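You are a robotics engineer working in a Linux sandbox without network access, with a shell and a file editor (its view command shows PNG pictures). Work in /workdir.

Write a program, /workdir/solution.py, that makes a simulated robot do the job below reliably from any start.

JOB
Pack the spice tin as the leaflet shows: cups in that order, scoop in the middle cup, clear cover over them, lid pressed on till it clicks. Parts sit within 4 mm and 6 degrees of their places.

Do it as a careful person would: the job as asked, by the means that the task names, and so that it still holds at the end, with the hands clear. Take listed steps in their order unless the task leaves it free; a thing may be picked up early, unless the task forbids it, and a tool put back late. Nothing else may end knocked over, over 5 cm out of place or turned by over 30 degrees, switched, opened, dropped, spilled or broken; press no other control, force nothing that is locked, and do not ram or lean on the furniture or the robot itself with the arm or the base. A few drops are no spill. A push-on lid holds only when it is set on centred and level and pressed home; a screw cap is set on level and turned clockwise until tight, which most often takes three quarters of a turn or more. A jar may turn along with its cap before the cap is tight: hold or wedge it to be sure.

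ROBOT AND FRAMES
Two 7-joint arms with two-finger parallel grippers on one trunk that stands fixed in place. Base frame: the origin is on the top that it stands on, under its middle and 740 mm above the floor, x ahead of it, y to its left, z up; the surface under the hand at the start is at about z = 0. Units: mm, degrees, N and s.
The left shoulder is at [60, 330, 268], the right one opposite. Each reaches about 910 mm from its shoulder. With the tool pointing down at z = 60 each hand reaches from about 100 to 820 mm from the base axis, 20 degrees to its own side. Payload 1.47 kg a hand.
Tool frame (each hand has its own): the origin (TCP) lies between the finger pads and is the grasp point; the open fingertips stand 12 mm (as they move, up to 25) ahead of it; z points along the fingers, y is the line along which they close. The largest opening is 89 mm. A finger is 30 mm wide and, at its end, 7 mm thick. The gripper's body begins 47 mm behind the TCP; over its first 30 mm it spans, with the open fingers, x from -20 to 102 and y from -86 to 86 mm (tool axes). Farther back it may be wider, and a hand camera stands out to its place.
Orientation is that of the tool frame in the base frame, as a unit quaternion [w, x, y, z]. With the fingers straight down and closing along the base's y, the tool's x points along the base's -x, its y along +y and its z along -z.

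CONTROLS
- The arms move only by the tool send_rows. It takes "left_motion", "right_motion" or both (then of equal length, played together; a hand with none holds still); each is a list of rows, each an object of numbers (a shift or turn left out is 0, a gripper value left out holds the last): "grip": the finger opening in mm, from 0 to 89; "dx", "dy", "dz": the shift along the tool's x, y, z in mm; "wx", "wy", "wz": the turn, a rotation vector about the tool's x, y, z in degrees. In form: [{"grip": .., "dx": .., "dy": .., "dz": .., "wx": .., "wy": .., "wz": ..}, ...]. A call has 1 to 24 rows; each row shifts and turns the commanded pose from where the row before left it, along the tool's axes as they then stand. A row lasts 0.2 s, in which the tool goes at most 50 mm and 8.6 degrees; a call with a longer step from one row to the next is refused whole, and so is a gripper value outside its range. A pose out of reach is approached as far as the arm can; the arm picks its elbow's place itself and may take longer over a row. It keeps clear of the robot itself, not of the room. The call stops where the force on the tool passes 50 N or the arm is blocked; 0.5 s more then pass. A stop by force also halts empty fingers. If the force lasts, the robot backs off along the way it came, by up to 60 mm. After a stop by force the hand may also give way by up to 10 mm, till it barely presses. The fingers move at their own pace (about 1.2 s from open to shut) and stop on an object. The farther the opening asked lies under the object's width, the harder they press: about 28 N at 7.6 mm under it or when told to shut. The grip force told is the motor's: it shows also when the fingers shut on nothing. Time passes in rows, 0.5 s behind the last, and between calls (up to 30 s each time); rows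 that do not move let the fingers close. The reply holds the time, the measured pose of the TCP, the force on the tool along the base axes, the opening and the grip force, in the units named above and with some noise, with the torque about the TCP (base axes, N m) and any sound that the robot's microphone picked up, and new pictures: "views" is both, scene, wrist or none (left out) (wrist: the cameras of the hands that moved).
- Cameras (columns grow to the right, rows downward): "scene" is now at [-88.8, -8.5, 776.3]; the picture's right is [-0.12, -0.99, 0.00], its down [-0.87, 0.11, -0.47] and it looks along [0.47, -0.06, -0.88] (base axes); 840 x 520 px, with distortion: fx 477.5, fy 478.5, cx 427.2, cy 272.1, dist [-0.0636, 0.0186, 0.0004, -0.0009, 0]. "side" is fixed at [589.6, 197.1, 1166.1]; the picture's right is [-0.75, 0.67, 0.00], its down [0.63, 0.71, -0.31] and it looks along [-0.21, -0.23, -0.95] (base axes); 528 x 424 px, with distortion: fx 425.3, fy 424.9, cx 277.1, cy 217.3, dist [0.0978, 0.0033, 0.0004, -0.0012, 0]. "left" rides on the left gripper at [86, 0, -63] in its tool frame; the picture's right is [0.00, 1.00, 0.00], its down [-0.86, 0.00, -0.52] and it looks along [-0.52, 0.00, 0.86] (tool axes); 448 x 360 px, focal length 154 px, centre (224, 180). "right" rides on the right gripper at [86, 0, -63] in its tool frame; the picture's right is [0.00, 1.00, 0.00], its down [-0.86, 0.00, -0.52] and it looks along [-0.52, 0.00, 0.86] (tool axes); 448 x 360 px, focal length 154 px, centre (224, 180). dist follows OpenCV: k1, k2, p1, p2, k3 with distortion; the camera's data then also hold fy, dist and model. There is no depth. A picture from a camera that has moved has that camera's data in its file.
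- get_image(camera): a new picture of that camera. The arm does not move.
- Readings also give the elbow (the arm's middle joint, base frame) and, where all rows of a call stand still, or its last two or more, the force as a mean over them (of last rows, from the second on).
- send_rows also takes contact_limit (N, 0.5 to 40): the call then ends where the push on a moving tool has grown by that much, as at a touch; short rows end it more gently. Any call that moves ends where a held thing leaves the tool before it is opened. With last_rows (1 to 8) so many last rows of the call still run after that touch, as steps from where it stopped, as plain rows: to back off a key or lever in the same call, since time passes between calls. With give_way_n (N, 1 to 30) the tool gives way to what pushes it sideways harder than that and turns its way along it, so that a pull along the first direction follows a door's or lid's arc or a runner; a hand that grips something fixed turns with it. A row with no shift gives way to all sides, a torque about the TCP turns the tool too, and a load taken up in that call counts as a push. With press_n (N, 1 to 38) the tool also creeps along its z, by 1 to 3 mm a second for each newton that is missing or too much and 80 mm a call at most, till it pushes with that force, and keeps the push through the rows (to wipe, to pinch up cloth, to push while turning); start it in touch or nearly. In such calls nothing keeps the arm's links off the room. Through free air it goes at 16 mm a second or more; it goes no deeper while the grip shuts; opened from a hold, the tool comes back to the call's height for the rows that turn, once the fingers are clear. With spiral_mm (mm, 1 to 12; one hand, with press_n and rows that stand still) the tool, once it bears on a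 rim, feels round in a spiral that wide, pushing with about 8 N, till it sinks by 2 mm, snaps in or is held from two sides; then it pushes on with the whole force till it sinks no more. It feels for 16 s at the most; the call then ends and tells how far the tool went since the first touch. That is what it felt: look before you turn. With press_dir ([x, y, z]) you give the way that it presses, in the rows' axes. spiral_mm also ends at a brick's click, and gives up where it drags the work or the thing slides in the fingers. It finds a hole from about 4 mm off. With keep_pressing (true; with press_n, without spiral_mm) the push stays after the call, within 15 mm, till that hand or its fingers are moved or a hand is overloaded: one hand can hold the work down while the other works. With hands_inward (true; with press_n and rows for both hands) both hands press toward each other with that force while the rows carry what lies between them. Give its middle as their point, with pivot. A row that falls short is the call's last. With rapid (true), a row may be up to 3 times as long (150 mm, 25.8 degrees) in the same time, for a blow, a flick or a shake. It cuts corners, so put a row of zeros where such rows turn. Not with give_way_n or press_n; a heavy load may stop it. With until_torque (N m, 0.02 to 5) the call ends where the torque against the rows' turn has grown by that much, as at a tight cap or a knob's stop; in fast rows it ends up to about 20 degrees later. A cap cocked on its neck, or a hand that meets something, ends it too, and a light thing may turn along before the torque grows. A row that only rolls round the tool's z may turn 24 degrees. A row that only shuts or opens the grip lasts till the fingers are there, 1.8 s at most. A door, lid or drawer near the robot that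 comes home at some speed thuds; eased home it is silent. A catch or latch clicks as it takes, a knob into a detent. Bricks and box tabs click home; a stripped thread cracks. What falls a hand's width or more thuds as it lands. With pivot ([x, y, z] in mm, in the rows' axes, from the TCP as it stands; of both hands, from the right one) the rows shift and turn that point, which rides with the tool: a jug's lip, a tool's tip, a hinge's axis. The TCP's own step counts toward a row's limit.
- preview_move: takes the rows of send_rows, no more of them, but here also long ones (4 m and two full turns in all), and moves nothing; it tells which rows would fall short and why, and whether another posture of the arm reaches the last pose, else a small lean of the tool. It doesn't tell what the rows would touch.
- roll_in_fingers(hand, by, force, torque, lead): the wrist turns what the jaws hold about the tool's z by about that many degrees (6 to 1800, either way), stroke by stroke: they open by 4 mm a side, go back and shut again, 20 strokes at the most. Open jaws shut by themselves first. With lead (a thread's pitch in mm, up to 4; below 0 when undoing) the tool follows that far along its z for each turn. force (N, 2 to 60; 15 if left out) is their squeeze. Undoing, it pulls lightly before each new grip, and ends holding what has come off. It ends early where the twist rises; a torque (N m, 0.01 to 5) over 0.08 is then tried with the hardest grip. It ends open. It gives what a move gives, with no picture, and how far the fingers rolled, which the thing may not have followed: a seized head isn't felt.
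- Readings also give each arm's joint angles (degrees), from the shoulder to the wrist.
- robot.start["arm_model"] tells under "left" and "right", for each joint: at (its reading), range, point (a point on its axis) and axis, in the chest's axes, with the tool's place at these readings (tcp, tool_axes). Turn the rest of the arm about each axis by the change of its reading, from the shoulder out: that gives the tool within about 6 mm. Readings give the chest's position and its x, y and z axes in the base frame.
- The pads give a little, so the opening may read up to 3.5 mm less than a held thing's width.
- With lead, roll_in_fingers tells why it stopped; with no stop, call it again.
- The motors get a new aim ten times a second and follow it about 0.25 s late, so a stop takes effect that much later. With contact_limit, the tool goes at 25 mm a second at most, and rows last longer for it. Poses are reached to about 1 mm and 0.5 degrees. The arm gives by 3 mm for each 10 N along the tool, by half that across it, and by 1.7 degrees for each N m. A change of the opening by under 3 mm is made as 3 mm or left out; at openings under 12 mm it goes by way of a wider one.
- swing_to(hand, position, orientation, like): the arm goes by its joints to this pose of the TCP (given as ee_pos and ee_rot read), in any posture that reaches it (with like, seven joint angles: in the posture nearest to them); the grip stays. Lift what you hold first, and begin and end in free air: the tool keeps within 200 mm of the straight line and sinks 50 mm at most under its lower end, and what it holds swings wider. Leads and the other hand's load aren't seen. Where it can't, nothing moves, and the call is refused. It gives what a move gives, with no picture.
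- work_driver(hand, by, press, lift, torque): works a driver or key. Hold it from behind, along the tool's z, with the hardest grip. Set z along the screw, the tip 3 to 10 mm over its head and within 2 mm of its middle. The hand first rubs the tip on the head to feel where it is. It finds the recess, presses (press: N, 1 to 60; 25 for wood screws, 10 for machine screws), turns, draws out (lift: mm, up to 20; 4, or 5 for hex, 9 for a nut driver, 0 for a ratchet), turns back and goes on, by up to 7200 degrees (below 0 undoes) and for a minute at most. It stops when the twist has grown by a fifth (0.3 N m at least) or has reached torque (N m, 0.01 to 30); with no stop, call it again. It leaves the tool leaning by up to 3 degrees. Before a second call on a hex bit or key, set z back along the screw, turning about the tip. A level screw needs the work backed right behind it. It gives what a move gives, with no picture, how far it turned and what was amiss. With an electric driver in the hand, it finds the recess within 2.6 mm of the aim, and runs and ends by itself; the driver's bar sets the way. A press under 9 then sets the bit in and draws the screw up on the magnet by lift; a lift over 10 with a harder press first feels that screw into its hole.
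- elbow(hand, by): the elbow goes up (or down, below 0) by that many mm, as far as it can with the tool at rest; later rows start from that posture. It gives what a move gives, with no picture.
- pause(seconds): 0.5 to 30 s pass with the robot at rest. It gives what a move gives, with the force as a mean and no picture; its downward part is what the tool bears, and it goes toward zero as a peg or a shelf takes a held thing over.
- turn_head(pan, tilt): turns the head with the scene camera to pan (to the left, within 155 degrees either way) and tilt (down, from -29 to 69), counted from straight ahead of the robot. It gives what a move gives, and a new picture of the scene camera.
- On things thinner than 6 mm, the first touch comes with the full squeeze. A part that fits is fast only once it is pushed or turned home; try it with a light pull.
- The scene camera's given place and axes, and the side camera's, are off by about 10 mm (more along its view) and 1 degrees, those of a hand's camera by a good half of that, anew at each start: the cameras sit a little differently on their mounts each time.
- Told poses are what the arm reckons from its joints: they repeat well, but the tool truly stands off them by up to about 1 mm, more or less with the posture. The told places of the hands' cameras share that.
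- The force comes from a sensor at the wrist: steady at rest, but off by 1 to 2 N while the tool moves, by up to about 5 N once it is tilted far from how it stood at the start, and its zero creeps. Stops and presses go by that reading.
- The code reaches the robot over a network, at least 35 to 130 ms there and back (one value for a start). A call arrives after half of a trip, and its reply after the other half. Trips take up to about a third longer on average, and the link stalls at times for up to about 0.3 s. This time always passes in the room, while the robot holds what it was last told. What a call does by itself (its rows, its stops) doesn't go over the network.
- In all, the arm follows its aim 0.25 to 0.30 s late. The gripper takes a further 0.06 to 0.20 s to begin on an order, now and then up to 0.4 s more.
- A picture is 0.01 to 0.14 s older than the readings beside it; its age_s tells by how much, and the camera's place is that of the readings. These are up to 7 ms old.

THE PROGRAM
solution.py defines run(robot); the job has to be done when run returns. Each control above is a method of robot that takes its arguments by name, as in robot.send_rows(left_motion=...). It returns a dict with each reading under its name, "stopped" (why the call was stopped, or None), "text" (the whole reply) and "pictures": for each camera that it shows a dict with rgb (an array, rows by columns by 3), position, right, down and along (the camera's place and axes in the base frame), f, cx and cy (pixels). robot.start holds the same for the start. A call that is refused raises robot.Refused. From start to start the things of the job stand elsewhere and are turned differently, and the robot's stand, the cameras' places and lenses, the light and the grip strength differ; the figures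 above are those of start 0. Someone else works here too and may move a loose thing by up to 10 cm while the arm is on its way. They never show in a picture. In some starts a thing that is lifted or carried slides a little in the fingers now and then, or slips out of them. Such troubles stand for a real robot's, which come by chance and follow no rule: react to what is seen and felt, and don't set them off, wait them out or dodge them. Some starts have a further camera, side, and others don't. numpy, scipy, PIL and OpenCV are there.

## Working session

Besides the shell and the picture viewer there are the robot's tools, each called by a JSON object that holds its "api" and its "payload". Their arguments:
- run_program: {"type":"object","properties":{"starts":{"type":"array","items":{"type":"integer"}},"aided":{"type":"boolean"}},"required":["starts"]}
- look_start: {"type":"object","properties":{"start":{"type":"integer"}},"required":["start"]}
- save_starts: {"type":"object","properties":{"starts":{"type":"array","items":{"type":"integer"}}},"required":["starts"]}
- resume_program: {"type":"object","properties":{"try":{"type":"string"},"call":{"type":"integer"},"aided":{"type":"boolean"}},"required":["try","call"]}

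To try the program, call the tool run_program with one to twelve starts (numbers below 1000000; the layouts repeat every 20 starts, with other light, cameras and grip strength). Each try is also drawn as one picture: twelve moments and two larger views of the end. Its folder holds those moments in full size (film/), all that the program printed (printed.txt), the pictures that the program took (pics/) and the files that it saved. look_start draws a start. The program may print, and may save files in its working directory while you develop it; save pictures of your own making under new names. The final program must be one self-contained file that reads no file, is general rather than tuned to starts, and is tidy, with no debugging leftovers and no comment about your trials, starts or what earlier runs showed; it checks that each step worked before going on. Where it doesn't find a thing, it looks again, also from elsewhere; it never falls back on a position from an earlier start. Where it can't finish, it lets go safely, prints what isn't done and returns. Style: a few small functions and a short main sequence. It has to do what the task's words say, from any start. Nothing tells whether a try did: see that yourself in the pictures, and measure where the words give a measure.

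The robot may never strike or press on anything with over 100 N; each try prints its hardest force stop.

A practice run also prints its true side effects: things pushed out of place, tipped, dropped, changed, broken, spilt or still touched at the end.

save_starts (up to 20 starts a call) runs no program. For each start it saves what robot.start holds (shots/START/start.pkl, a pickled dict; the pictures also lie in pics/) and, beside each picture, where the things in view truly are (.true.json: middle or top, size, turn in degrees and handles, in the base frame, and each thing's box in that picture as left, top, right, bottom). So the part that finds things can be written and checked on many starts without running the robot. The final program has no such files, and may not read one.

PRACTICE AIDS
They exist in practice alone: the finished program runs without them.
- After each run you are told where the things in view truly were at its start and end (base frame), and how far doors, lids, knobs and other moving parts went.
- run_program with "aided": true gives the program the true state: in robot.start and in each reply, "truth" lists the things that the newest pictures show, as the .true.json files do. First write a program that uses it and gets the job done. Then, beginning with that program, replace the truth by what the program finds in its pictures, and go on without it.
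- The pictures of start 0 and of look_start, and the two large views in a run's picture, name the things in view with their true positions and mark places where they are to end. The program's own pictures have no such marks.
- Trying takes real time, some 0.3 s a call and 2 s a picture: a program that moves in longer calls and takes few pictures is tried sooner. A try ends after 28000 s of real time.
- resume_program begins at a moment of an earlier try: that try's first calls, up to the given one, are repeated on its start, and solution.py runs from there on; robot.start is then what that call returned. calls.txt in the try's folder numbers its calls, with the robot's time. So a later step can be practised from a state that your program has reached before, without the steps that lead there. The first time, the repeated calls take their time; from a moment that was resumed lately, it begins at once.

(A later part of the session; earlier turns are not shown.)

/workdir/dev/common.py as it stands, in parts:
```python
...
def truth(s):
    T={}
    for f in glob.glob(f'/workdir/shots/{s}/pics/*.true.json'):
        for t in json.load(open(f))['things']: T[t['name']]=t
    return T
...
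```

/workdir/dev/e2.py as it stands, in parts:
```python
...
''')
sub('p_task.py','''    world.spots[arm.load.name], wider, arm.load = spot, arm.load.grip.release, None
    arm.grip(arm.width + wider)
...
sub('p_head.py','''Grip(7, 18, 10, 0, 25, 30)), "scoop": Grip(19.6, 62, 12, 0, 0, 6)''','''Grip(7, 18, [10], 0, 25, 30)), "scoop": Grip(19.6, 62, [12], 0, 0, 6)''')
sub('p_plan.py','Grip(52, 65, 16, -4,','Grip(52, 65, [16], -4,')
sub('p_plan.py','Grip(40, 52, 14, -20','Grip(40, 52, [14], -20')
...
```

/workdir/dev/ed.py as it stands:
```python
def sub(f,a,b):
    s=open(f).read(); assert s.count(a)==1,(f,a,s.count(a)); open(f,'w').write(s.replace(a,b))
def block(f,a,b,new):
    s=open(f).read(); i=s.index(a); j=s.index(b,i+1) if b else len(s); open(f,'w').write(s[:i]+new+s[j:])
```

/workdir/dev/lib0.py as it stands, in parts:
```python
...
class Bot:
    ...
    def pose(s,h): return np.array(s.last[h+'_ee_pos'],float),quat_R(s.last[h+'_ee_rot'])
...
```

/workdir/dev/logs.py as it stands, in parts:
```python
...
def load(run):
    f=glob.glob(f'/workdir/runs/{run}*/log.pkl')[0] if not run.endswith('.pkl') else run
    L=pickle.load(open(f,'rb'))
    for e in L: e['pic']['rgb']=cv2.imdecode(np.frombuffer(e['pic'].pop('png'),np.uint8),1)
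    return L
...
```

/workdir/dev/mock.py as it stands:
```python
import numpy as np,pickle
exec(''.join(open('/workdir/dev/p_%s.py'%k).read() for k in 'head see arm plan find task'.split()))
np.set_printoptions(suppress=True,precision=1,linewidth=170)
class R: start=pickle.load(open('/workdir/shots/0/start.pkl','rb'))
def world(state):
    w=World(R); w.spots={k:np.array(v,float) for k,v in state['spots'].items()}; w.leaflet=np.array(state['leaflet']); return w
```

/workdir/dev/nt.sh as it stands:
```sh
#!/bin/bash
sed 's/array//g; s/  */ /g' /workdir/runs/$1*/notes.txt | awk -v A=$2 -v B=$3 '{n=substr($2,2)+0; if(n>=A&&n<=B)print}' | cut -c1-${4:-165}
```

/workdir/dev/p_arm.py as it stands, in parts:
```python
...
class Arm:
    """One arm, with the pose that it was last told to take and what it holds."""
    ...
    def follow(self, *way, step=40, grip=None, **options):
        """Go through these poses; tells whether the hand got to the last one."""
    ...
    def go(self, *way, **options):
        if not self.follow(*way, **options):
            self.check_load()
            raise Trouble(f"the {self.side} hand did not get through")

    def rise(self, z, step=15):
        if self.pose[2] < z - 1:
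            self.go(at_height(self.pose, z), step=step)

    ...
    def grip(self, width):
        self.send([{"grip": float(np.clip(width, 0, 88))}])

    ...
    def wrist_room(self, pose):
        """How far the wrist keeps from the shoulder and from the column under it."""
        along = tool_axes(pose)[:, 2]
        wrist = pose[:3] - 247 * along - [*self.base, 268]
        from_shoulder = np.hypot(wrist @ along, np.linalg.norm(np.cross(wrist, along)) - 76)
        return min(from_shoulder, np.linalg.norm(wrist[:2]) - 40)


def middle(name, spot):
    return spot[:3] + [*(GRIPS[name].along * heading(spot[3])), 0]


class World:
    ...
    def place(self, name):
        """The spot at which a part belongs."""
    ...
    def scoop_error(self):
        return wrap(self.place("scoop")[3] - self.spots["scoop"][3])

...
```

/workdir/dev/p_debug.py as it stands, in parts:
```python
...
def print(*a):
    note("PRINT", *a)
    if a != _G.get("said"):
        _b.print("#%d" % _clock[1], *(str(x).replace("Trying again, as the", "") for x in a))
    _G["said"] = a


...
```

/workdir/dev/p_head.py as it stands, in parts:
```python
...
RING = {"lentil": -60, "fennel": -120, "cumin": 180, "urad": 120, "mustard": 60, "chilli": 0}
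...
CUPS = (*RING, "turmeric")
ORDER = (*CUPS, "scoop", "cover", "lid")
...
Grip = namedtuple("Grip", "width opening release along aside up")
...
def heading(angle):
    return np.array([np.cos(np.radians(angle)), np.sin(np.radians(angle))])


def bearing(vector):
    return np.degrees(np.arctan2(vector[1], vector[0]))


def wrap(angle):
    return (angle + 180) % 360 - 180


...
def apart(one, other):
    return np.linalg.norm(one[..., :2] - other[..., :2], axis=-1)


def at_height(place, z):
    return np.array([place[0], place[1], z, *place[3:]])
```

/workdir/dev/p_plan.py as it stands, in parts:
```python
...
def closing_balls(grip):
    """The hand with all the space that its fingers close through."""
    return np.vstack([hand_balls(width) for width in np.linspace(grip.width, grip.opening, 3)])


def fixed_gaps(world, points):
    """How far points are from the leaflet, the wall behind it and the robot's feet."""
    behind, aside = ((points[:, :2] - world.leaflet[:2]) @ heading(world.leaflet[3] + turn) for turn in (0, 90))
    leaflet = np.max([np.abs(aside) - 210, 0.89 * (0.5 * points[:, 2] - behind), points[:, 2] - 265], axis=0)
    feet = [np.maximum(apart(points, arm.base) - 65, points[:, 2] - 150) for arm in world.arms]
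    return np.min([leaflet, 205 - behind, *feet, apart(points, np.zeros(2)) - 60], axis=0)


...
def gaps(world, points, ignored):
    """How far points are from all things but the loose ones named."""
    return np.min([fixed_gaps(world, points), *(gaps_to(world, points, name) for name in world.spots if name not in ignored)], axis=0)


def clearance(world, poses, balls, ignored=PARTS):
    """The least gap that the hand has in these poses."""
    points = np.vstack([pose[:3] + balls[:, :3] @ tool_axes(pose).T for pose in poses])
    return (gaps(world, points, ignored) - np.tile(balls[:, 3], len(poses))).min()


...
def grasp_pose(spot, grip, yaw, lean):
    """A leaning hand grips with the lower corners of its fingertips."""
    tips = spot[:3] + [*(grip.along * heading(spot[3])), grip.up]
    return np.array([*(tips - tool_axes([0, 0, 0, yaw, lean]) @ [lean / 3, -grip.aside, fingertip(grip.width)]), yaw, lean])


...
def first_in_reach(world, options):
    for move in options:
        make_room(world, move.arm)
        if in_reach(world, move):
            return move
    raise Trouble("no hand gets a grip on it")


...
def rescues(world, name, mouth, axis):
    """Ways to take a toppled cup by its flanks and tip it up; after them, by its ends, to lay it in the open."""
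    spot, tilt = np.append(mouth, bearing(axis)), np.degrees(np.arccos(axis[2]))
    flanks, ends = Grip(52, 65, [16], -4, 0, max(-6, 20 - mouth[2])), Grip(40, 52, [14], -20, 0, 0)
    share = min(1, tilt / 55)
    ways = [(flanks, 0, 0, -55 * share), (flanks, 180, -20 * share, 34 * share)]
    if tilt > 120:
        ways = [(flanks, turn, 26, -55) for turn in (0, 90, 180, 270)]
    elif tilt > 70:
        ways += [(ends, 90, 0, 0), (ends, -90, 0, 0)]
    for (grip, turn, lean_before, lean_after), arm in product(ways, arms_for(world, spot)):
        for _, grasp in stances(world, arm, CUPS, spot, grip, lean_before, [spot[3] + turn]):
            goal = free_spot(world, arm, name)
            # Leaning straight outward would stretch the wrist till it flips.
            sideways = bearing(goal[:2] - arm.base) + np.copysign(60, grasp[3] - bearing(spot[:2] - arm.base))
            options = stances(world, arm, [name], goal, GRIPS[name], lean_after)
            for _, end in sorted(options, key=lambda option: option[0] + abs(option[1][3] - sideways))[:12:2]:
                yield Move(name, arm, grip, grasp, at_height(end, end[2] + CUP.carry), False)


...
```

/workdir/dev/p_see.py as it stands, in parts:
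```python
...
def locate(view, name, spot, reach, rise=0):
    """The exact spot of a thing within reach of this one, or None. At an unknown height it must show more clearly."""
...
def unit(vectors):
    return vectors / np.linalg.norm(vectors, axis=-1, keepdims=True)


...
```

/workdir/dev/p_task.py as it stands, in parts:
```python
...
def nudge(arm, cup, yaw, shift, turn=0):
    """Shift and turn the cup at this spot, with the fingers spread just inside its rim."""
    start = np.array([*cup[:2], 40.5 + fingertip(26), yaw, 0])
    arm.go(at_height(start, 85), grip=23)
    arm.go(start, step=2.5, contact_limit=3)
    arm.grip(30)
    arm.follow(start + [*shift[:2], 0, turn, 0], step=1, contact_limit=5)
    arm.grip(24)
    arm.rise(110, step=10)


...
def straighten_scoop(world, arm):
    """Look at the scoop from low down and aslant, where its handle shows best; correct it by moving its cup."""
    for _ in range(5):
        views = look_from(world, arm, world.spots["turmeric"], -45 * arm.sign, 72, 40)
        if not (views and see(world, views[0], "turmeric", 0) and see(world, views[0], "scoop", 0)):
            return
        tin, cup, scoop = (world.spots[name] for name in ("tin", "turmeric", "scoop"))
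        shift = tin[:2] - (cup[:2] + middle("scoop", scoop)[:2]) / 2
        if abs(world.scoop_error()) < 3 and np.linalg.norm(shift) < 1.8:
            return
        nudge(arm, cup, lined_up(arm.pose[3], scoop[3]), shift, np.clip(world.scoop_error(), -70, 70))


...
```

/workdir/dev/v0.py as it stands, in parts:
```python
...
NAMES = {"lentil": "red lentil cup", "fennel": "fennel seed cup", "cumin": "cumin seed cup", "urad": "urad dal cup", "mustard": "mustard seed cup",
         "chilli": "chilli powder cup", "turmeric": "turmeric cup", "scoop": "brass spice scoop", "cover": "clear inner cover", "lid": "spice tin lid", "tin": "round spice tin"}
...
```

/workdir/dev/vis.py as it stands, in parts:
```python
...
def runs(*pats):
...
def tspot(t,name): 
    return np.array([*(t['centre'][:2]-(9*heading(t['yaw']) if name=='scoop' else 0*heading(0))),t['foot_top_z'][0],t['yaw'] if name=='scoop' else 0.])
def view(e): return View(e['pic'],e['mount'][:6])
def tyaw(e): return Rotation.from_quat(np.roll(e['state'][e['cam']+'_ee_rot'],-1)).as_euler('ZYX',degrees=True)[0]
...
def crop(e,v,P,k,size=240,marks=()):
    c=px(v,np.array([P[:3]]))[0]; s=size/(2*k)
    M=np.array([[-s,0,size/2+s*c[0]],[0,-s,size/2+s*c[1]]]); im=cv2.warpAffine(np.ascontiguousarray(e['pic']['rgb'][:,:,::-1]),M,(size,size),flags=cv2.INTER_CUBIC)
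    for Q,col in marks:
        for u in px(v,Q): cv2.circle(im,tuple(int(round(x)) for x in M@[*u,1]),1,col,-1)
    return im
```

```bash
cd /workdir; dev/nt.sh 056_start114 300 345 150 | grep -v "follow right \[ *250\|swung"; dev/nt.sh 056_start115 385 415 150 | grep -v "follow right \[ *250\|swung"| grep -E "sight|NUDGE|FAILED|STRAI|lower|tin"
```

```text
 364.7 #301 follow right [ 352.1 -222.3 71.2 89.9 -0.2] miss [-0.4 -0.2 0. ] 25.2
 365.9 #302 grip 34.2 34.1
 368.0 #304 follow right [ 351.7 -222.5 74.7 89.9 -0.2] miss [ 0. 0.2 -0.7] 34.1
 369.6 #305 follow right [ 351.7 -222.5 110. 89.9 -0.2] miss [0. 0.2 0.6] 34.1
 371.0 #307 follow right [ 352.1 -213.3 137.3 89.9 0. ] miss [ 0.9 0.2 -0. ] 87.6
 371.0 #308 tin tin (([-1.4, -1.8, 0. , 0. ]), ([-0.3, -0.1, 0. , 0. ])) 0
 371.0 #308 sight scoop True [ 350.3 -214.7 30. -88.7] err [-2. -1.7 0. 3.3] tilt 0 off place [-1.7 -1.4 0. 1.3]
 373.9 #310 follow right [ 324. -251.1 72. 45. 0. ] miss [-0.2 -0.5 -0.3] 87.6
 376.5 #312 follow right [ 351.3 -223.6 85. 87.8 0. ] miss [0.1 0.1 0.1] 23.3
 379.9 #314 follow right [ 351.3 -223.6 65.3 87.8 0. ] FAILED miss [0.2 0.2 2.5] 23.3
 379.9 #314 PRINT Trying again, as the right hand did not get through.
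 382.1 #316 grip 33.3 33.1
 384.1 #317 follow right [ 351.5 -223.4 120. 87.5 0.2] miss [-0.8 0. -0.5] 33.1
 385.5 #319 follow right [ 350.5 -214.7 137.3 87.5 0. ] miss [-0.3 -0.3 -0.1] 87.6
 385.5 #320 tin tin (([-1.1, -1.9, 0. , 0. ]), ([ 0.3, -0.1, 0. , 0. ])) 0
 385.5 #320 sight scoop True [ 350.2 -214.8 30. -86.5] err [-2.1 -1.8 0. 5.5] tilt 0 off place [-1.4 -1.1 0. 3.5]
 388.4 #322 follow right [ 323. -251.9 72. 45. 0. ] miss [-0.3 -0. -0.3] 87.6
 391.1 #324 follow right [ 351.3 -223.6 85. 88.7 0. ] miss [0.6 0.3 0.2] 22.3
 394.5 #326 follow right [ 351.3 -223.6 65.3 88.7 0. ] FAILED miss [0.5 0. 2.2] 22.3
 394.5 #326 PRINT Trying again, as the right hand did not get through.
 396.7 #328 grip 32.3 32.4
 398.8 #329 follow right [ 351.8 -223.6 120. 88.7 -0.3] miss [-0.9 -0.7 -0.9] 32.4
 400.1 #331 follow right [ 350.1 -214.8 137.3 88.7 0. ] miss [ 0. -0.4 0.7] 88.1
 400.1 #332 tin tin (([-1.4, -1.6, 0. , 0. ]), ([-0.3, 0.4, 0. , 0. ])) 0
 400.1 #332 sight scoop True [ 349.9 -215.2 30. -94.7] err [-1.6 -1.1 0. -1.7] tilt 0 off place [-1.6 -1.6 0. -4.7]
 403.1 #334 follow right [ 323. -251.9 72. 45. 0. ] miss [-0.2 0.8 -1. ] 88.1
 405.7 #336 follow right [ 350.7 -223.9 85. 87.1 0. ] miss [ 0.7 -0.2 0.5] 23.3
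 409.1 #338 follow right [ 350.7 -223.9 65.3 87.1 0. ] FAILED miss [-0.4 0.1 3.6] 23.3
 409.1 #338 PRINT Trying again, as the right hand did not get through.
 411.3 #340 grip 33.3 32.9
 413.3 #341 follow right [ 350.4 -223.8 120. 87.2 -0.3] miss [-0.8 -0.5 -0.6] 33.1
 414.7 #343 follow right [ 349.6 -215. 137.3 87.2 0. ] miss [0.7 0.4 0.4] 88.3
 414.7 #344 tin tin (([-1.3, -1.8, 0. , 0. ]), ([ 0.1, -0.2, 0. , 0. ])) 0
 414.7 #344 sight scoop True [ 349. -214.9 30. -90.7] err [-2.5 -0.8 0. 2.3] tilt 0 off place [-2.2 -1. 0. -0.7]
 496.6 #386 tin tin (([-0.1, -0.3, 0. , 0. ]), ([-0.3, 0.2, 0. , 0. ])) 0
 496.6 #386 sight scoop True [243.2 158.1 30. -77.2] err [-0.7 0.4 0. -1.2] tilt 1 off place [-0.7 -0.8 0. 12.8]
 511.8 #395 NUDGE [243.1 148.3 4. 0. ] [-0.9 1.3] -13.66
 520.4 #401 follow right [241.5 147.2 65.3 92.7 0. ] FAILED miss [-0.5 0.7 1.9] 22.9
 546.5 #415 tin tin (([-1.1, -0.8, 0. , 0. ]), ([-1. , -0.6, 0. , 0. ])) 0
 546.5 #415 sight scoop True [240.7 155.8 30. -84.8] err [-1.7 -0.2 0. 1.2] tilt 0 off place [-1. -1.4 0. 5.2]
```

```bash
cd /workdir/dev; cat > s41.py <<'EOF'
from vis import *
R=[]
for b,L in runs('054*','055*','056*'):
    for i,e in enumerate(L):
        if e['cam']=='scene' or 'spots' not in e: continue
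        p=e['state'][e['cam']+'_ee_pos']
        if abs(p[2]-72)<1.5 and e['tag'].startswith('look_from') and e['T']['scoop']['foot_top_z'][0]==30:
            v=view(e); S=e['spots']; T={k:tspot(e['T'][k],k) for k in ('tin','turmeric','scoop')}
            tin=locate(v,'tin',S['tin'],6); cup=locate(v,'turmeric',S['turmeric'],10); sc=locate(v,'scoop',S['scoop'],10)
            ring_=[(locate(v,k,S[k],6),tspot(e['T'][k],k)) for k in RING]
            rr=np.mean([(a-b_)[:2] for a,b_ in ring_ if a is not None],axis=0)
            if cup is None or sc is None or tin is None: print(b,e['call'],tin,cup,sc); continue
            h=np.array([heading(tyaw(e)),heading(tyaw(e)+90)])
            R.append([h@x for x in ((S['tin']-T['tin'])[:2],(tin-T['tin'])[:2],(cup-T['turmeric'])[:2],(sc-T['scoop'])[:2],rr)])
            if b[-3:] in('114','115'): print(b,e['call'],np.array(R[-1]).round(1).tolist())
R=np.array(R); print(len(R)); print('mean',R.mean(0).tolist()); 
for n,x in dict(old_tin=R[:,0],tin=R[:,1],cup=R[:,2],scoop=R[:,3],cup_oldtin=R[:,2]-R[:,0],cup_tin=R[:,2]-R[:,1],sc_oldtin=R[:,3]-R[:,0],sc_tin=R[:,3]-R[:,1],sc_cup=R[:,3]-R[:,2]).items(): print(n,x.mean(0),x.std(0))
EOF
python s41.py
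```

```text
Traceback (most recent call last):
  File "/workdir/dev/s41.py", line 6, in <module>
    p=e['state'][e['cam']+'_ee_pos']
      ~~~~~~~~~~^^^^^^^^^^^^^^^^^^^^
KeyError: 'side_ee_pos'
```

```bash
cd /workdir/dev; sed -i "s/e\['cam'\]=='scene'/e['cam'] in ('scene','side')/" s41.py; python s41.py
```

```text
0
mean nan/workdir/dev/s41.py:16: RuntimeWarning: Mean of empty slice.
  R=np.array(R); print(len(R)); print('mean',R.mean(0).tolist());
numpy/_core/_methods.py:144: RuntimeWarning: invalid value encountered in scalar divide
  ret = ret.dtype.type(ret / rcount)
Traceback (most recent call last):
  File "/workdir/dev/s41.py", line 17, in <module>
    for n,x in dict(old_tin=R[:,0],tin=R[:,1],cup=R[:,2],scoop=R[:,3],cup_oldtin=R[:,2]-R[:,0],cup_tin=R[:,2]-R[:,1],sc_oldtin=R[:,3]-R[:,0],sc_tin=R[:,3]-R[:,1],sc_cup=R[:,3]-R[:,2]).items(): print(n,x.mean(0),x.std(0))
                            ~^^^^^
IndexError: too many indices for array: array is 1-dimensional, but 2 were indexed
```

```bash
cd /workdir/dev; sed -i "s/ and e\['tag'\].startswith('look_from')/ and e['state'][e['cam']+'_width']>80/" s41.py; python s41.py 2>&1 | tail -30
```

```text
056_start114 323 [[-2.2, -0.6], [-2.1, -0.5], [-2.3, 0.1], [-2.9, 0.3], [-2.1, -0.4]]
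056_start114 335 [[-2.1, -0.1], [-2.0, -0.3], [-2.3, -0.5], [-2.1, 0.6], [-2.1, 0.1]]
056_start114 347 [[-2.2, -0.3], [-1.8, -0.5], [-2.1, -0.6], [-2.1, 0.8], [-2.0, -0.1]]
056_start114 359 [[-2.0, -0.3], [-2.6, -0.3], [-2.2, -0.9], [-2.3, 0.3], [-2.2, -0.2]]
056_start114 371 [[-2.1, -0.3], [-2.0, -0.3], [-2.5, 0.5], [-2.3, -0.2], [-2.2, -0.1]]
056_start114 383 [[-2.2, -0.3], [-2.1, -0.5], [-2.3, 0.3], [-2.4, -0.4], [-2.1, -0.3]]
056_start114 395 [[-2.2, -0.2], [-2.4, -0.2], [-2.6, 0.5], [-1.8, 0.6], [-2.4, -0.2]]
056_start114 407 [[-2.2, -0.3], [-1.8, -0.2], [-1.7, -0.4], [-2.3, 0.3], [-1.8, 0.1]]
056_start114 416 [[-2.2, -0.3], [-1.9, -0.7], [-1.7, -0.3], [-1.8, 0.2], [-2.0, -0.5]]
056_start114 425 [[-2.2, -0.3], [-2.0, -0.2], [-2.2, -0.5], [-2.3, 0.1], [-2.2, -0.1]]
056_start114 434 [[-2.2, -0.3], [-1.9, -0.6], [-1.5, -0.4], [-1.9, -0.0], [-2.0, -0.4]]
056_start114 443 [[-2.2, -0.3], [-2.0, -0.2], [-1.9, -0.5], [-2.3, 0.0], [-1.9, -0.1]]
056_start115 389 [[-0.3, -0.1], [-1.5, 0.2], [-1.8, 0.9], [-1.4, 0.5], [-1.6, 0.1]]
056_start115 398 [[-0.3, -0.1], [-1.3, -0.4], [-1.6, 0.5], [-2.0, 0.7], [-1.7, -0.1]]
056_start115 418 [[-1.4, 0.2], [-1.4, -0.3], [-2.2, 0.4], [-1.5, 0.9], [-1.6, 0.2]]
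056_start115 430 [[-1.5, 0.0], [-1.3, 0.1], [-1.9, 1.0], [-1.4, 1.1], [-1.5, 0.5]]
056_start115 439 [[-1.5, 0.0], [-1.2, -0.3], [-2.1, 0.3], [-1.8, 0.8], [-1.6, 0.1]]
056_start115 451 [[-1.5, -0.2], [-1.4, 0.0], [-1.3, 0.7], [-1.4, 1.1], [-1.5, 0.0]]
056_start115 460 [[-1.5, -0.2], [-1.6, 0.2], [-1.5, 0.3], [-1.5, 0.6], [-1.6, 0.3]]
60
mean [[-0.7994220626998791, -0.16414520684326492], [-0.927155618624359, -0.24983416093626853], [-0.9736985244670954, -0.030201868277331703], [-0.9652560182730912, 0.2844168795894329], [-0.9617703626972605, -0.092302666241398]]
old_tin [-0.8  -0.16] [1.06 0.59]
tin [-0.93 -0.25] [0.88 0.62]
cup [-0.97 -0.03] [0.95 0.7 ]
scoop [-0.97  0.28] [0.98 0.69]
cup_oldtin [-0.17  0.13] [0.6  0.59]
cup_tin [-0.05  0.22] [0.45 0.51]
sc_oldtin [-0.17  0.45] [0.58 0.6 ]
sc_tin [-0.04  0.53] [0.45 0.47]
sc_cup [0.01 0.31] [0.4  0.49]
```

```bash
cd /workdir/dev; grep MOUNT ../runs/056_start11[45]/notes.txt | cut -c1-170; cat > s42.py <<'EOF'
from vis import *
out=[]
for b,L in runs('055*','056*'):
  for cam in ('left','right'):
    A=[];Y=[]
    for e in L:
        if e['cam']!=cam or not e['mount'].any() or 'round spice tin' not in e['truth'] or not e['tag'].startswith(('align','find')): continue
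        p=np.array(e['state'][cam+'_ee_pos']); T=tspot(e['T']['tin'],'tin')
        if apart(p,T)>70 or e['T']['cover']['foot_top_z'][0]>20: continue
        t=locate(view(e),'tin',T,4)
        if t is None: continue
        c,s=heading(tyaw(e)); A+=[[1,0,c,-s],[0,1,s,c]]; Y+=list((t-T)[:2])
    if len(A)<12: continue
    A=np.array(A); x=np.linalg.solve(A.T@A+0.1*np.eye(4),A.T@Y); out.append(x)
    if b[-3:] in ('114','115'): print(b,cam,len(A)//2,'world',x[:2],'hand',x[2:],'res',np.std(A@x-Y).round(2))
out=np.array(out); print(len(out),out.mean(0),out.std(0),np.abs(out).max(0))
EOF
python s42.py
```

```text
../runs/056_start114/notes.txt:  33.1 #25 MOUNT 5 [-1.1  6.  -7.1  0.   0.4 -0.3] tin err [-0.5 -0.3  0.   0. ] worst 0.58
../runs/056_start114/notes.txt:  65.1 #49 MOUNT 5 [-0.7  1.8 -6.4 -0.1 -0.4 -0.1] tin err [-1.3 -1.   0.   0. ] worst 0.2
../runs/056_start115/notes.txt:  32.8 #25 MOUNT 5 [-6.2  4.2  8.2 -0.5  0.5  0.2] tin err [-0.9 -1.3  0.   0. ] worst 0.31
../runs/056_start115/notes.txt:  61.1 #47 MOUNT 5 [-5.2 -3.7  1.6 -0.   0.1 -0.4] tin err [-0.9 -0.5  0.   0. ] worst 0.37
056_start114 right 29 world [-1.08 -1.32] hand [-0.36  0.15] res 0.24
056_start115 left 12 world [-0.96 -1.1 ] hand [-0.01 -0.3 ] res 0.18
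056_start115 right 15 world [-0.7  -0.93] hand [-0.14  0.57] res 0.35
43 [-0.13 -0.21 -0.04 -0.05] [0.65 0.8  0.22 0.27] [1.5  1.77 0.69 0.61]
```

```bash
cd /workdir/dev; cat > s43.py <<'EOF'
from vis import *
for b,L in runs(*sys.argv[1:]):
    for i,e in enumerate(L):
        if e['cam'] in ('scene','side'): continue
        p=e['state'][e['cam']+'_ee_pos']
        if abs(p[2]-72)<1.5 and e['state'][e['cam']+'_width']>80 and e['T']['scoop']['foot_top_z'][0]>25:
            v=view(e); S=e['spots']; T=e['T']
            tin=locate(v,'tin',S['tin'],6); cup=locate(v,'turmeric',S['turmeric'],10); sc=locate(v,'scoop',S['scoop'],10)
            print(b[-3:],e['call'],'cup',(cup-tin)[:2].round(1),'scoop',(sc[:2]+9*heading(sc[3])-tin[:2]).round(1),round(sc[3]),'tin',tin[:2].round(1),'z',T['turmeric']['foot_top_z'],T['turmeric'].get('tilt'),T['scoop']['foot_top_z'])
EOF
python s43.py 056_start114 056_start115; grep -E "FAILED|NUDGE" ../runs/056_start114/notes.txt | sed 's/  */ /g' | cut -c1-120 | tail -12
```

```text
114 311 cup [-0.5 -2. ] scoop [-1.7 -2.1] -92 tin [ 351.8 -221.6] z [4.0, 44.0] 0 [30.0, 41.0]
114 323 cup [-0.6 -1.8] scoop [-2. -2.] -91 tin [ 351.9 -221.8] z [4.0, 44.0] 0 [30.0, 41.0]
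114 335 cup [-1.1 -2.4] scoop [-2.7 -2.5] -93 tin [ 351.8 -221.6] z [4.0, 44.0] 0 [30.0, 41.0]
114 347 cup [-1.1 -2.3] scoop [-3.  -2.3] -92 tin [ 352.  -221.6] z [4.0, 44.0] 0 [30.0, 41.0]
114 359 cup [-0.4 -2.1] scoop [-2.2 -2.4] -93 tin [ 351.4 -222.1] z [4.0, 44.0] 0 [30.0, 41.0]
114 371 cup [-0.9 -2.7] scoop [-3.1 -3.1] -93 tin [ 351.8 -221.7] z [4.0, 44.0] 0 [30.0, 41.0]
114 383 cup [-0.8 -2.6] scoop [-3.3 -3.1] -94 tin [ 351.9 -221.9] z [4.0, 44.0] 0 [30.0, 41.0]
114 395 cup [-0.6 -2.6] scoop [-3.1 -3.1] -94 tin [ 351.4 -221.9] z [4.0, 44.0] 0 [30.0, 41.0]
114 407 cup [-1.8 -3.1] scoop [-4.8 -3.9] -96 tin [ 351.9 -221.4] z [4.0, 44.0] 0 [30.0, 41.0]
114 416 cup [-0.1 -1.6] scoop [-2.5 -2.3] -91 tin [ 352.1 -221.9] z [4.0, 44.0] 0 [30.0, 41.0]
114 425 cup [-1.  -1.3] scoop [-3.4 -1.9] -92 tin [ 351.7 -221.6] z [4.0, 44.0] 0 [30.0, 41.0]
114 434 cup [-0.9 -1.6] scoop [-3.5 -2.6] -94 tin [ 352.1 -221.7] z [4.0, 44.0] 0 [30.0, 41.0]
114 443 cup [-0.8 -0.2] scoop [-3.4 -1. ] -91 tin [ 351.8 -221.6] z [4.0, 44.0] 0 [30.0, 41.0]
115 389 cup [ 1.3 -0.8] scoop [ 2.7 -0.7] -76 tin [241.8 149.1] z [4.0, 45.0] 1 [30.0, 42.0]
115 398 cup [-0.9 -1.6] scoop [-0.2 -1.8] -87 tin [242.4 148.8] z [4.0, 45.0] 1 [30.0, 42.0]
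115 418 cup [-1.1 -2.1] scoop [-0.9 -2.3] -86 tin [242.2 148.8] z [4.0, 44.0] 0 [30.0, 41.0]
115 430 cup [-2.  -2.8] scoop [-1.8 -3.4] -87 tin [242.  149.2] z [4.0, 44.0] 0 [30.0, 41.0]
115 439 cup [-2.1 -2.1] scoop [-2.1 -2.7] -88 tin [242.4 148.9] z [4.0, 44.0] 0 [30.0, 41.0]
115 451 cup [-2.5 -2.5] scoop [-2.6 -3.3] -87 tin [242.  149.1] z [4.0, 44.0] 0 [30.0, 41.0]
115 460 cup [ 0.1 -0.9] scoop [-0.1 -1.7] -91 tin [241.7 149. ] z [4.0, 44.0] 0 [30.0, 41.0]
 423.6 #350 follow right [ 351. -223.9 65.3 88. 0. ] FAILED miss [0.1 0.5 2.8] 23.3
 438.2 #362 follow right [ 351. -224.2 65.3 87.1 0. ] FAILED miss [ 0.2 -0. 3.1] 23.3
 453.3 #374 follow right [ 350.9 -224.4 65.3 86.6 0. ] FAILED miss [0.3 0.1 3.6] 23.3
 467.9 #386 follow right [ 351.1 -224.4 65.3 86.3 0. ] FAILED miss [ 0.4 -0.4 3.2] 22.8
 482.3 #398 follow right [ 350.8 -224.4 65.3 85.9 0. ] FAILED miss [0.3 0.7 1.5] 22.8
 501.8 #413 NUDGE [ 350.1 -224.5 4. 0. ] [3. 3.1] 5.76
 514.8 #422 NUDGE [ 352. -223.4 4. 0. ] [0.8 2. ] 1.06
 528.4 #431 NUDGE [ 350.7 -222.9 4. 0. ] [2.1 1.4] 2.14
 541.3 #440 NUDGE [ 351.2 -223.4 4. 0. ] [1.7 2.1] 3.54
 554.0 #449 NUDGE [ 351. -221.8 4. 0. ] [1.9 0.4] 1.08
 591.1 #478 follow left [ 353. -220.3 71.5 45. 0. ] FAILED miss [0.2 0.1 4.4] 17.5
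 640.5 #514 follow right [ 353.3 -218.8 91.7 -90. 0. ] FAILED miss [-0.1 -0.4 5.9] 27.6
```

```bash
cd /workdir/dev; cat > s44.py <<'EOF'
from vis import *
out=[]
for b,L in runs('055*','056*'):
  for cam in ('left','right'):
    Y=[]
    for e in L:
        if e['cam']!=cam or not e['tag'].startswith('align') or abs(e['state'][cam+'_width']-55.6)>1: continue
        p=np.array(e['state'][cam+'_ee_pos'])
        n=[k for k in CUPS if k in e['T'] and e['T'][k]['foot_top_z'][0]>45 and apart(np.array(e['T'][k]['centre']),p)<15]
        if not n: continue
        t=locate(view(e),n[0],np.array([p[0],p[1],58,0]),8)
        if t is None: continue
        h=np.array([heading(tyaw(e)),heading(tyaw(e)+90)]); Y.append(h@(t[:2]-p[:2]))
    if len(Y)<4: continue
    Y=np.array(Y); out.append([*np.median(Y,0),*Y.std(0)])
    if b[-3:] in ('114','115'): print(b,cam,len(Y),Y.round(1).tolist())
out=np.array(out); print(len(out),out.mean(0),out.std(0),np.sort(out[:,1]).round(1))
EOF
python s44.py
```

```text
056_start114 right 10 [[-0.5, 0.2], [-0.3, -0.1], [-1.3, -0.1], [-0.8, -0.5], [0.5, -0.9], [0.3, -1.8], [-0.8, -0.9], [-1.7, 0.3], [-1.4, -0.6], [-0.6, 0.0]]
056_start115 left 7 [[-1.4, 0.5], [-0.6, -0.1], [-0.3, -0.2], [-0.9, -0.9], [-0.1, -0.4], [0.9, 0.1], [-0.1, 0.2]]
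056_start115 right 6 [[-0.4, -0.0], [-0.7, 0.1], [0.6, 0.5], [0.3, 0.4], [0.6, -1.0], [-0.9, -0.9]]
39 [-0.31 -0.06  0.83  0.56] [0.45 0.55 0.24 0.21] [-1.5 -1.  -1.  -0.9 -0.7 -0.7 -0.5 -0.5 -0.4 -0.4 -0.3 -0.3 -0.3 -0.3 -0.2 -0.2 -0.2 -0.1 -0.   0.   0.   0.   0.   0.1  0.1  0.1  0.2  0.2  0.3  0.4  0.4  0.4  0.4
  0.5  0.5  0.6  0.6  1.2  1.2]
```

```bash
cd /workdir/dev; cat > e3.py <<'EOF'
from ed import *
block('p_task.py','    arm.go(at_height(start, 85), grip=23)','    arm.rise(110, step=10)','''    arm.go(at_height(start, 85), grip=17)
    if arm.follow(start + [0, 0, 1.5, 0, 0], step=2.5, contact_limit=3):
        arm.grip(26)
        arm.follow(start, contact_limit=3)
        arm.grip(30)
        arm.follow(start + [*shift[:2], 0, turn, 0], step=1, contact_limit=5)
        arm.grip(24)
''')
sub('p_task.py','''        shift = tin[:2] - (cup[:2] + middle("scoop", scoop)[:2]) / 2
        if abs(world.scoop_error()) < 3 and np.linalg.norm(shift) < 1.8:
            return
''','''        if abs(world.scoop_error()) < 3 and apart(middle("scoop", scoop), tin) < 3:
            return
        shift = tin[:3] - (cup[:3] + middle("scoop", scoop)) / 2
''')
EOF
cat ed.py; python e3.py; grep -n -A14 "^def nudge" p_task.py; cat > s45.py <<'EOF'
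from vis import *
ims=[]
for r,c in (('056_start116',468),('056_start102',306),('055_start113',351)):
  for b,L in runs(r):
    E=[e for e in L if e['call']>c and e['cam'] in('left','right') and 'brass spice scoop' in e['truth']][:3]
    for e in E:
        t=e['truth']['brass spice scoop']; print(b,e['call'],t['centre'],t['yaw'],t.get('tilt'),t['foot_top_z'],np.round(e['state'][e['cam']+'_ee_pos']))
        ims.append(crop(e,view(e),np.array(t['centre']),22,170))
cv2.imwrite('../view/a.png',np.hstack(ims))
EOF
python s45.py; cd ..; dev/nt.sh 056_start116 462 470 140;  dev/nt.sh 056_start102 300 307 140
```

```text
def sub(f,a,b):
    s=open(f).read(); assert s.count(a)==1,(f,a,s.count(a)); open(f,'w').write(s.replace(a,b))
def block(f,a,b,new):
    s=open(f).read(); i=s.index(a); j=s.index(b,i+1) if b else len(s); open(f,'w').write(s[:i]+new+s[j:])
113:def nudge(arm, cup, yaw, shift, turn=0):
114-    """Shift and turn the cup at this spot, with the fingers spread just inside its rim."""
115-    start = np.array([*cup[:2], 40.5 + fingertip(26), yaw, 0])
116-    arm.go(at_height(start, 85), grip=17)
117-    if arm.follow(start + [0, 0, 1.5, 0, 0], step=2.5, contact_limit=3):
118-        arm.grip(26)
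119-        arm.follow(start, contact_limit=3)
120-        arm.grip(30)
121-        arm.follow(start + [*shift[:2], 0, turn, 0], step=1, contact_limit=5)
122-        arm.grip(24)
123-    arm.rise(110, step=10)
124-
125-
126-def set_down(world, arm, pose):
127-    """Carry the held part over this pose and set it down there."""
056_start116 474 [299.0, -231.0, 8.0] 119.0 90 [-6.0, 21.0] [ 323. -214.  137.]
056_start116 482 [299.0, -231.0, 8.0] 119.0 90 [-6.0, 21.0] [250. 620. 380.]
056_start116 483 [299.0, -231.0, 8.0] 119.0 90 [-6.0, 21.0] [ 250. -620.  380.]
056_start102 318 [374.0, 12.0, 6.0] 91.0 0 [0.0, 11.0] [374.  21. 137.]
056_start102 323 [374.0, 12.0, 6.0] 91.0 0 [0.0, 11.0] [373.  12. 110.]
056_start102 325 [374.0, 12.0, 6.0] 91.0 0 [0.0, 11.0] [373.  12.  75.]
055_start113 357 [320.0, -24.0, 6.0] 20.0 0 [0.0, 11.0] [ 225. -103.  137.]
055_start113 361 [320.0, -24.0, 6.0] 20.0 0 [0.0, 11.0] [311. -28. 110.]
055_start113 367 [320.0, -24.0, 6.0] 20.0 0 [0.0, 11.0] [311. -28. 138.]
 589.2 #462 follow right [ 300.3 -302. 75. -63.7 0. ] miss [-0.3 -0.3 0. ] 36.0
 591.8 #463 follow right [ 300.3 -302. 32.3 -63.7 0. ] miss [0.1 0.3 0.4] 36.0
 593.1 #464 grip 7.6 19.6
 594.7 #465 follow right [ 300.3 -302. 90.3 -63.7 0. ] miss [ 0.1 0.4 -0.5] 19.6
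 596.8 #467 STOPPED stopped in row 8 (right hand): the held thing left the tool; the commanded pose is now the measured one [250.1, 619.7, 3
 597.8 #468 follow right [342.3 -1.1 90.3 90. 0. ] FAILED miss [ -29. -210. 0.9] 8.0
 597.8 #468 PRINT Trying again, as the scoop has left the fingers.
 599.8 #470 grip 18.0 18.0
 354.6 #300 follow right [376. -22.7 75. -78.4 0. ] miss [ 0.7 -0.4 -0.1] 35.6
 357.3 #301 follow right [376. -22.7 32.3 -78.4 0. ] miss [0.2 0.2 0. ] 35.6
 358.7 #302 grip 7.6 19.7
 360.4 #303 follow right [376. -22.7 90.3 -78.4 0. ] miss [-0.6 0.6 0.4] 19.7
 362.4 #305 STOPPED stopped in row 7 (right hand): the held thing left the tool; the commanded pose is now the measured one [249.9, 620.3, 3
 363.4 #306 follow right [340.1 200.7 90.3 90. 0. ] FAILED miss [ 26.2 -173.3 -0.2] 7.6
 363.4 #306 PRINT Trying again, as the scoop has left the fingers.
```

View /workdir/view/a.png

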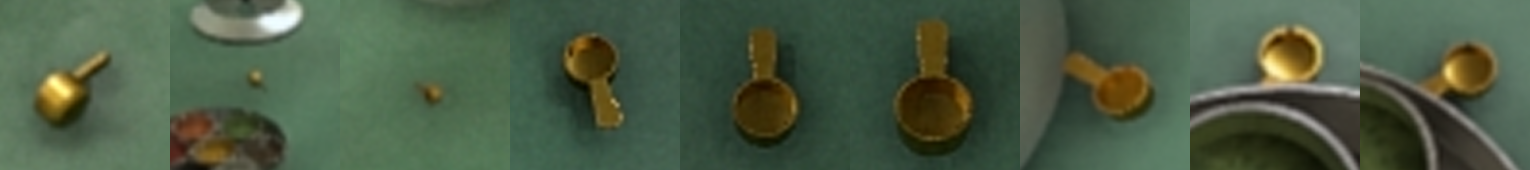

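```bash
cd /workdir
dev/nt.sh 056_start122 170 240 190 | grep -E "ALLROUND|PRINT|preview|PLAN|sight|FALLEN|FAILED" | cut -c1-200 | head -30; cd dev; python logs.py 056_start122 | cut -c1-10 >/dev/null; python - <<'EOF'
from vis import *
for b,L in runs('056_start122'):
    E=[e for e in L if 180<e['call']<236 and e['cam'] in ('left','right') and 'urad dal cup' in e['truth']]
    print([(e['call'],e['tag']) for e in E][:12]); print(E[0]['truth']['urad dal cup'])
    cv2.imwrite('../view/a.png',np.hstack([crop(e,view(e),np.array(e['T']['urad']['centre']),70,240) for e in E[:5]]))
EOF
```

```text
 206.1 #170 sight urad True [222.2 358.6 0. 0. ] err [ 0.2 -0.4 0. 0. ] tilt 0
 207.5 #172 sight urad True [222.1 358.6 0. 0. ] err [ 0.1 -0.4 0. 0. ] tilt 0
 214.9 #177 follow left [223. 358.6 112.5 0. 18. ] FAILED miss [-0.6 -1. -0.5] 42.9
 214.9 #177 PRINT Trying again, as the urad has left the fingers.
 242.1 #200 ALLROUND urad err [ 4.2 -0.2 -0.7] mouth [205.5 338.4 39.2] tilt 5.05 0 head 160.77 score 0.58
 246.2 #203 sight urad True [203.2 338.2 0. 0.1] err [0.2 0.2 0. 0. ] tilt 0
 246.2 #204 PLAN urad left 55.5 [203.9 338.9 54.5 45.1 18. ] [280.7 380.7 112.5 45. 18. ] ASIDE
 250.3 #207 sight urad True [202.7 337.4 0. 0.1] err [-0.3 -0.6 0. 0. ] tilt 0
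 251.7 #209 sight urad True [202.3 337.1 0. 0.1] err [-0.7 -0.9 0. 0. ] tilt 0
 261.3 #217 follow left [280.7 380.7 50. 45. 18. ] FAILED miss [-0.1 0.3 62.3] 42.9
 261.3 #217 PRINT Trying again, as the urad has left the fingers.
 284.0 #236 ALLROUND urad err [ 0.5 -0. -0.3] mouth [236. 265.2 28.8] tilt 80.98 84 head -146.92 score 0.49
 284.0 #236 PRINT Trying again, as no hand gets a grip on it.
[(184, 'start'), (188, 'start'), (192, 'start'), (196, 'start'), (200, 'start'), (203, 'find urad'), (207, 'aim urad'), (209, 'aim urad'), (223, 'start'), (226, 'start'), (229, 'start'), (232, 'start')]
{'name': 'urad dal cup', 'centre': [203.0, 338.0, 20.0], 'size': [56.0, 55.0, 40.0], 'yaw': -22.0, 'tilt': 0, 'foot_top_z': [0.0, 40.0]}
```

View /workdir/view/a.png

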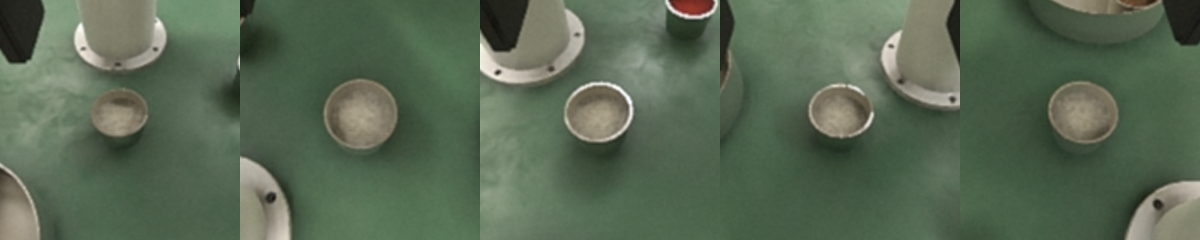

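```bash
cd /workdir/dev; cat > s46.py <<'EOF'
from mock import *
import mock, common
from data import load
L=load('/workdir/runs/056_start122/log.pkl'); e=[e for e in L if e['call']==236][0]
lf=common.truth(2)['leaflet']; yaw=lf['yaw']+90
w=world(dict(spots=e['spots'],leaflet=[*(np.array(lf['centre'][:2])-96*heading(yaw)),0,yaw]))
for a in w.arms: a.pose=a.rest.copy(); a.position=a.pose[:3]; a.parked=True
mouth=np.array([236,265.2,28.8]); axis=np.array([*(np.sin(np.radians(81))*heading(-147)),np.cos(np.radians(81))])
w.spots['urad']=np.append(mouth-20*(axis+[0,0,1]),0); print(w.spots['tin'],w.spots['urad'])
print(len(list(rescues(w,'urad',mouth,axis))))
spot=np.append(mouth,-147); ends=Grip(40,52,[14],-20,0,0)
for arm in w.arms:
  for turn in (90,-90):
    for lean in (0,18,-18):
      out=bearing(spot[:2]-arm.base); pose=grasp_pose(spot,ends,out+wrap(spot[3]+turn-out),lean)
      print(arm.side,turn,lean,pose,clearance(w,[pose],closing_balls(ends),CUPS).round(1),arm.wrist_room(pose).round())
EOF
python s46.py
```

```text
[340.14 199.54   0.     0.  ] [252.57 275.96   5.67   0.  ]
0
left 90 0 [252.77 276.09  52.67 -57.     0.  ] 4.3 128.0
left 90 18 [253.68 274.69  53.35 -57.    18.  ] 1.4 195.0
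left 90 -18 [251.86 277.49  53.35 -57.   -18.  ] 4.7 76.0
left -90 0 [252.77 276.09  52.67 123.     0.  ] 4.3 128.0
left -90 18 [251.86 277.49  53.35 123.    18.  ] 4.7 76.0
left -90 -18 [253.68 274.69  53.35 123.   -18.  ] 1.4 195.0
right 90 0 [252.77 276.09  52.67 -57.     0.  ] 4.3 561.0
right 90 18 [253.68 274.69  53.35 -57.    18.  ] 1.4 515.0
right 90 -18 [251.86 277.49  53.35 -57.   -18.  ] 4.7 615.0
right -90 0 [252.77 276.09  52.67 123.     0.  ] 4.3 561.0
right -90 18 [251.86 277.49  53.35 123.    18.  ] 4.7 615.0
right -90 -18 [253.68 274.69  53.35 123.   -18.  ] 1.4 515.0
```

```bash
cd /workdir/dev; cat > s47.py <<'EOF'
import sys
from mock import *
import mock, common
from data import NAMES
Arm.can_follow=lambda self,way:True
mock.make_room=lambda w,a:None
rng=np.random.default_rng(int(sys.argv[1])); n=bad=0
for s in range(int(sys.argv[1]),20,2):
    T=common.truth(s)
    lf=T['leaflet']; yaw=lf['yaw']+90
    spots={k:[*T[v]['centre'][:2],0,0] for k,v in NAMES.items() if v in T}
    if s==2: spots['chilli']=[142,497,0,0]
    for name in CUPS:
        if name not in spots: continue
        for k in range(4):
            w=world(dict(spots=spots,leaflet=[*(np.array(lf['centre'][:2])-96*heading(yaw)),0,yaw]))
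            for o in ORDER[:ORDER.index(name)]:
                if o in w.spots: w.spots[o]=w.place(o); w.packed.add(o)
            for a in w.arms: a.pose=a.rest.copy(); a.position=a.pose[:3]; a.parked=True
            tin=w.spots['tin']; p=w.spots[name]+rng.uniform(0,0.7)*(tin-w.spots[name]); p[:2]+=rng.uniform(0,110)*heading(rng.uniform(0,360)); h=rng.uniform(-180,180)
            if apart(p,tin)<117: p[:2]=tin[:2]+117*unit(p[:2]-tin[:2]); h=bearing((p-tin)[:2])+rng.choice([90,-90])
            if gaps(w,p[None,:3]+[0,0,5],[name])[0]<28: continue
            axis=np.array([*(0.995*heading(h)),0.1]); mouth=np.array([*p[:2],26])+20*axis; w.spots[name]=np.append(mouth-20*(axis+[0,0,1]),0); n+=1
            try: first_in_reach(w,rescues(w,name,mouth,axis))
            except Trouble as t: bad+=1; print(s,name,p[:2],round(h),'tin',round(apart(p,tin)),'base',[round(apart(p,a.base)) for a in w.arms],'fixed',round(fixed_gaps(w,p[None,:3]+[0,0,5])[0]),str(t)[:12],flush=True)
print(bad,n)
EOF
(timeout 550 python s47.py 0 > /tmp/a0 2>&1 &  timeout 550 python s47.py 1 > /tmp/a1 2>&1; wait); head -14 /tmp/a0; tail -qn1 /tmp/a0 /tmp/a1
```

```text
0 lentil [431.27  31.64] -174 tin 124 base [476, 518] fixed 75 no hand gets
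0 fennel [128.04 169.3 ] 42 tin 340 base [175, 504] fixed 110 no hand gets
0 mustard [ 205.18 -323.84] 178 tin 297 base [670, 145] fixed 80 no hand gets
0 turmeric [ 161.6  -179.26] 155 tin 230 base [519, 182] fixed 117 no hand gets
0 turmeric [ 275.22 -152.72] 5 tin 120 base [529, 279] fixed 214 no hand gets
2 chilli [230.26 354.91] -157 tin 190 base [172, 706] fixed 107 no hand gets
2 chilli [234.98 352.  ] 134 tin 185 base [176, 704] fixed 111 no hand gets
4 urad [187.65 198.67] 96 tin 160 base [183, 544] fixed 118 no hand gets
4 urad [162.5 203.4] 31 tin 171 base [163, 543] fixed 98 no hand gets
6 lentil [175.91 222.08] 144 tin 280 base [158, 564] fixed 93 no hand gets
6 cumin [396.35 -92.84] 116 tin 128 base [540, 412] fixed 134 no hand gets
6 chilli [224.59 329.89] -9 tin 335 base [165, 680] fixed 100 no hand gets
8 lentil [191.48 316.04] 2 tin 224 base [132, 659] fixed 67 no hand gets
8 lentil [159.27 399.92] 116 tin 311 base [121, 737] fixed 56 no hand gets
30 268
32 256
```

```bash
cd /workdir/dev; cat > e4.py <<'EOF'
from ed import *
sub('p_plan.py','''        ways += [(ends, 90, 0, 0), (ends, -90, 0, 0)]
''','''        ways += [(ends if turn % 180 else flanks, turn, lean, lean) for lean in (0, 12, 24, 34) for turn in (90, 270, 0, 180)]
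''')
sub('p_plan.py','after them, by its ends, to lay it in the open','after them, ways to just lay it in the open')
sub('p_plan.py','Grip(40, 52, [14], -20, 0, 0)','Grip(40, 49, [14], -20, 0, 0)')
EOF
python e4.py; (timeout 550 python s47.py 0 > /tmp/a0 2>&1 &  timeout 550 python s47.py 1 > /tmp/a1 2>&1; wait); head -14 /tmp/a0; tail -qn1 /tmp/a0 /tmp/a1; python s46.py | head -2
```

```text
0 turmeric [ 275.22 -152.72] 5 tin 120 base [529, 279] fixed 214 no hand gets
10 turmeric [203.77 -88.25] -17 tin 124 base [442, 281] fixed 162 no hand gets
12 fennel [360.56 128.24] -135 tin 122 base [362, 548] fixed 174 no hand gets
16 mustard [ 355.84 -121.93] 128 tin 123 base [540, 362] fixed 132 no hand gets
4 268
4 268
5 256
[340.14 199.54   0.     0.  ] [252.57 275.96   5.67   0.  ]
6
```

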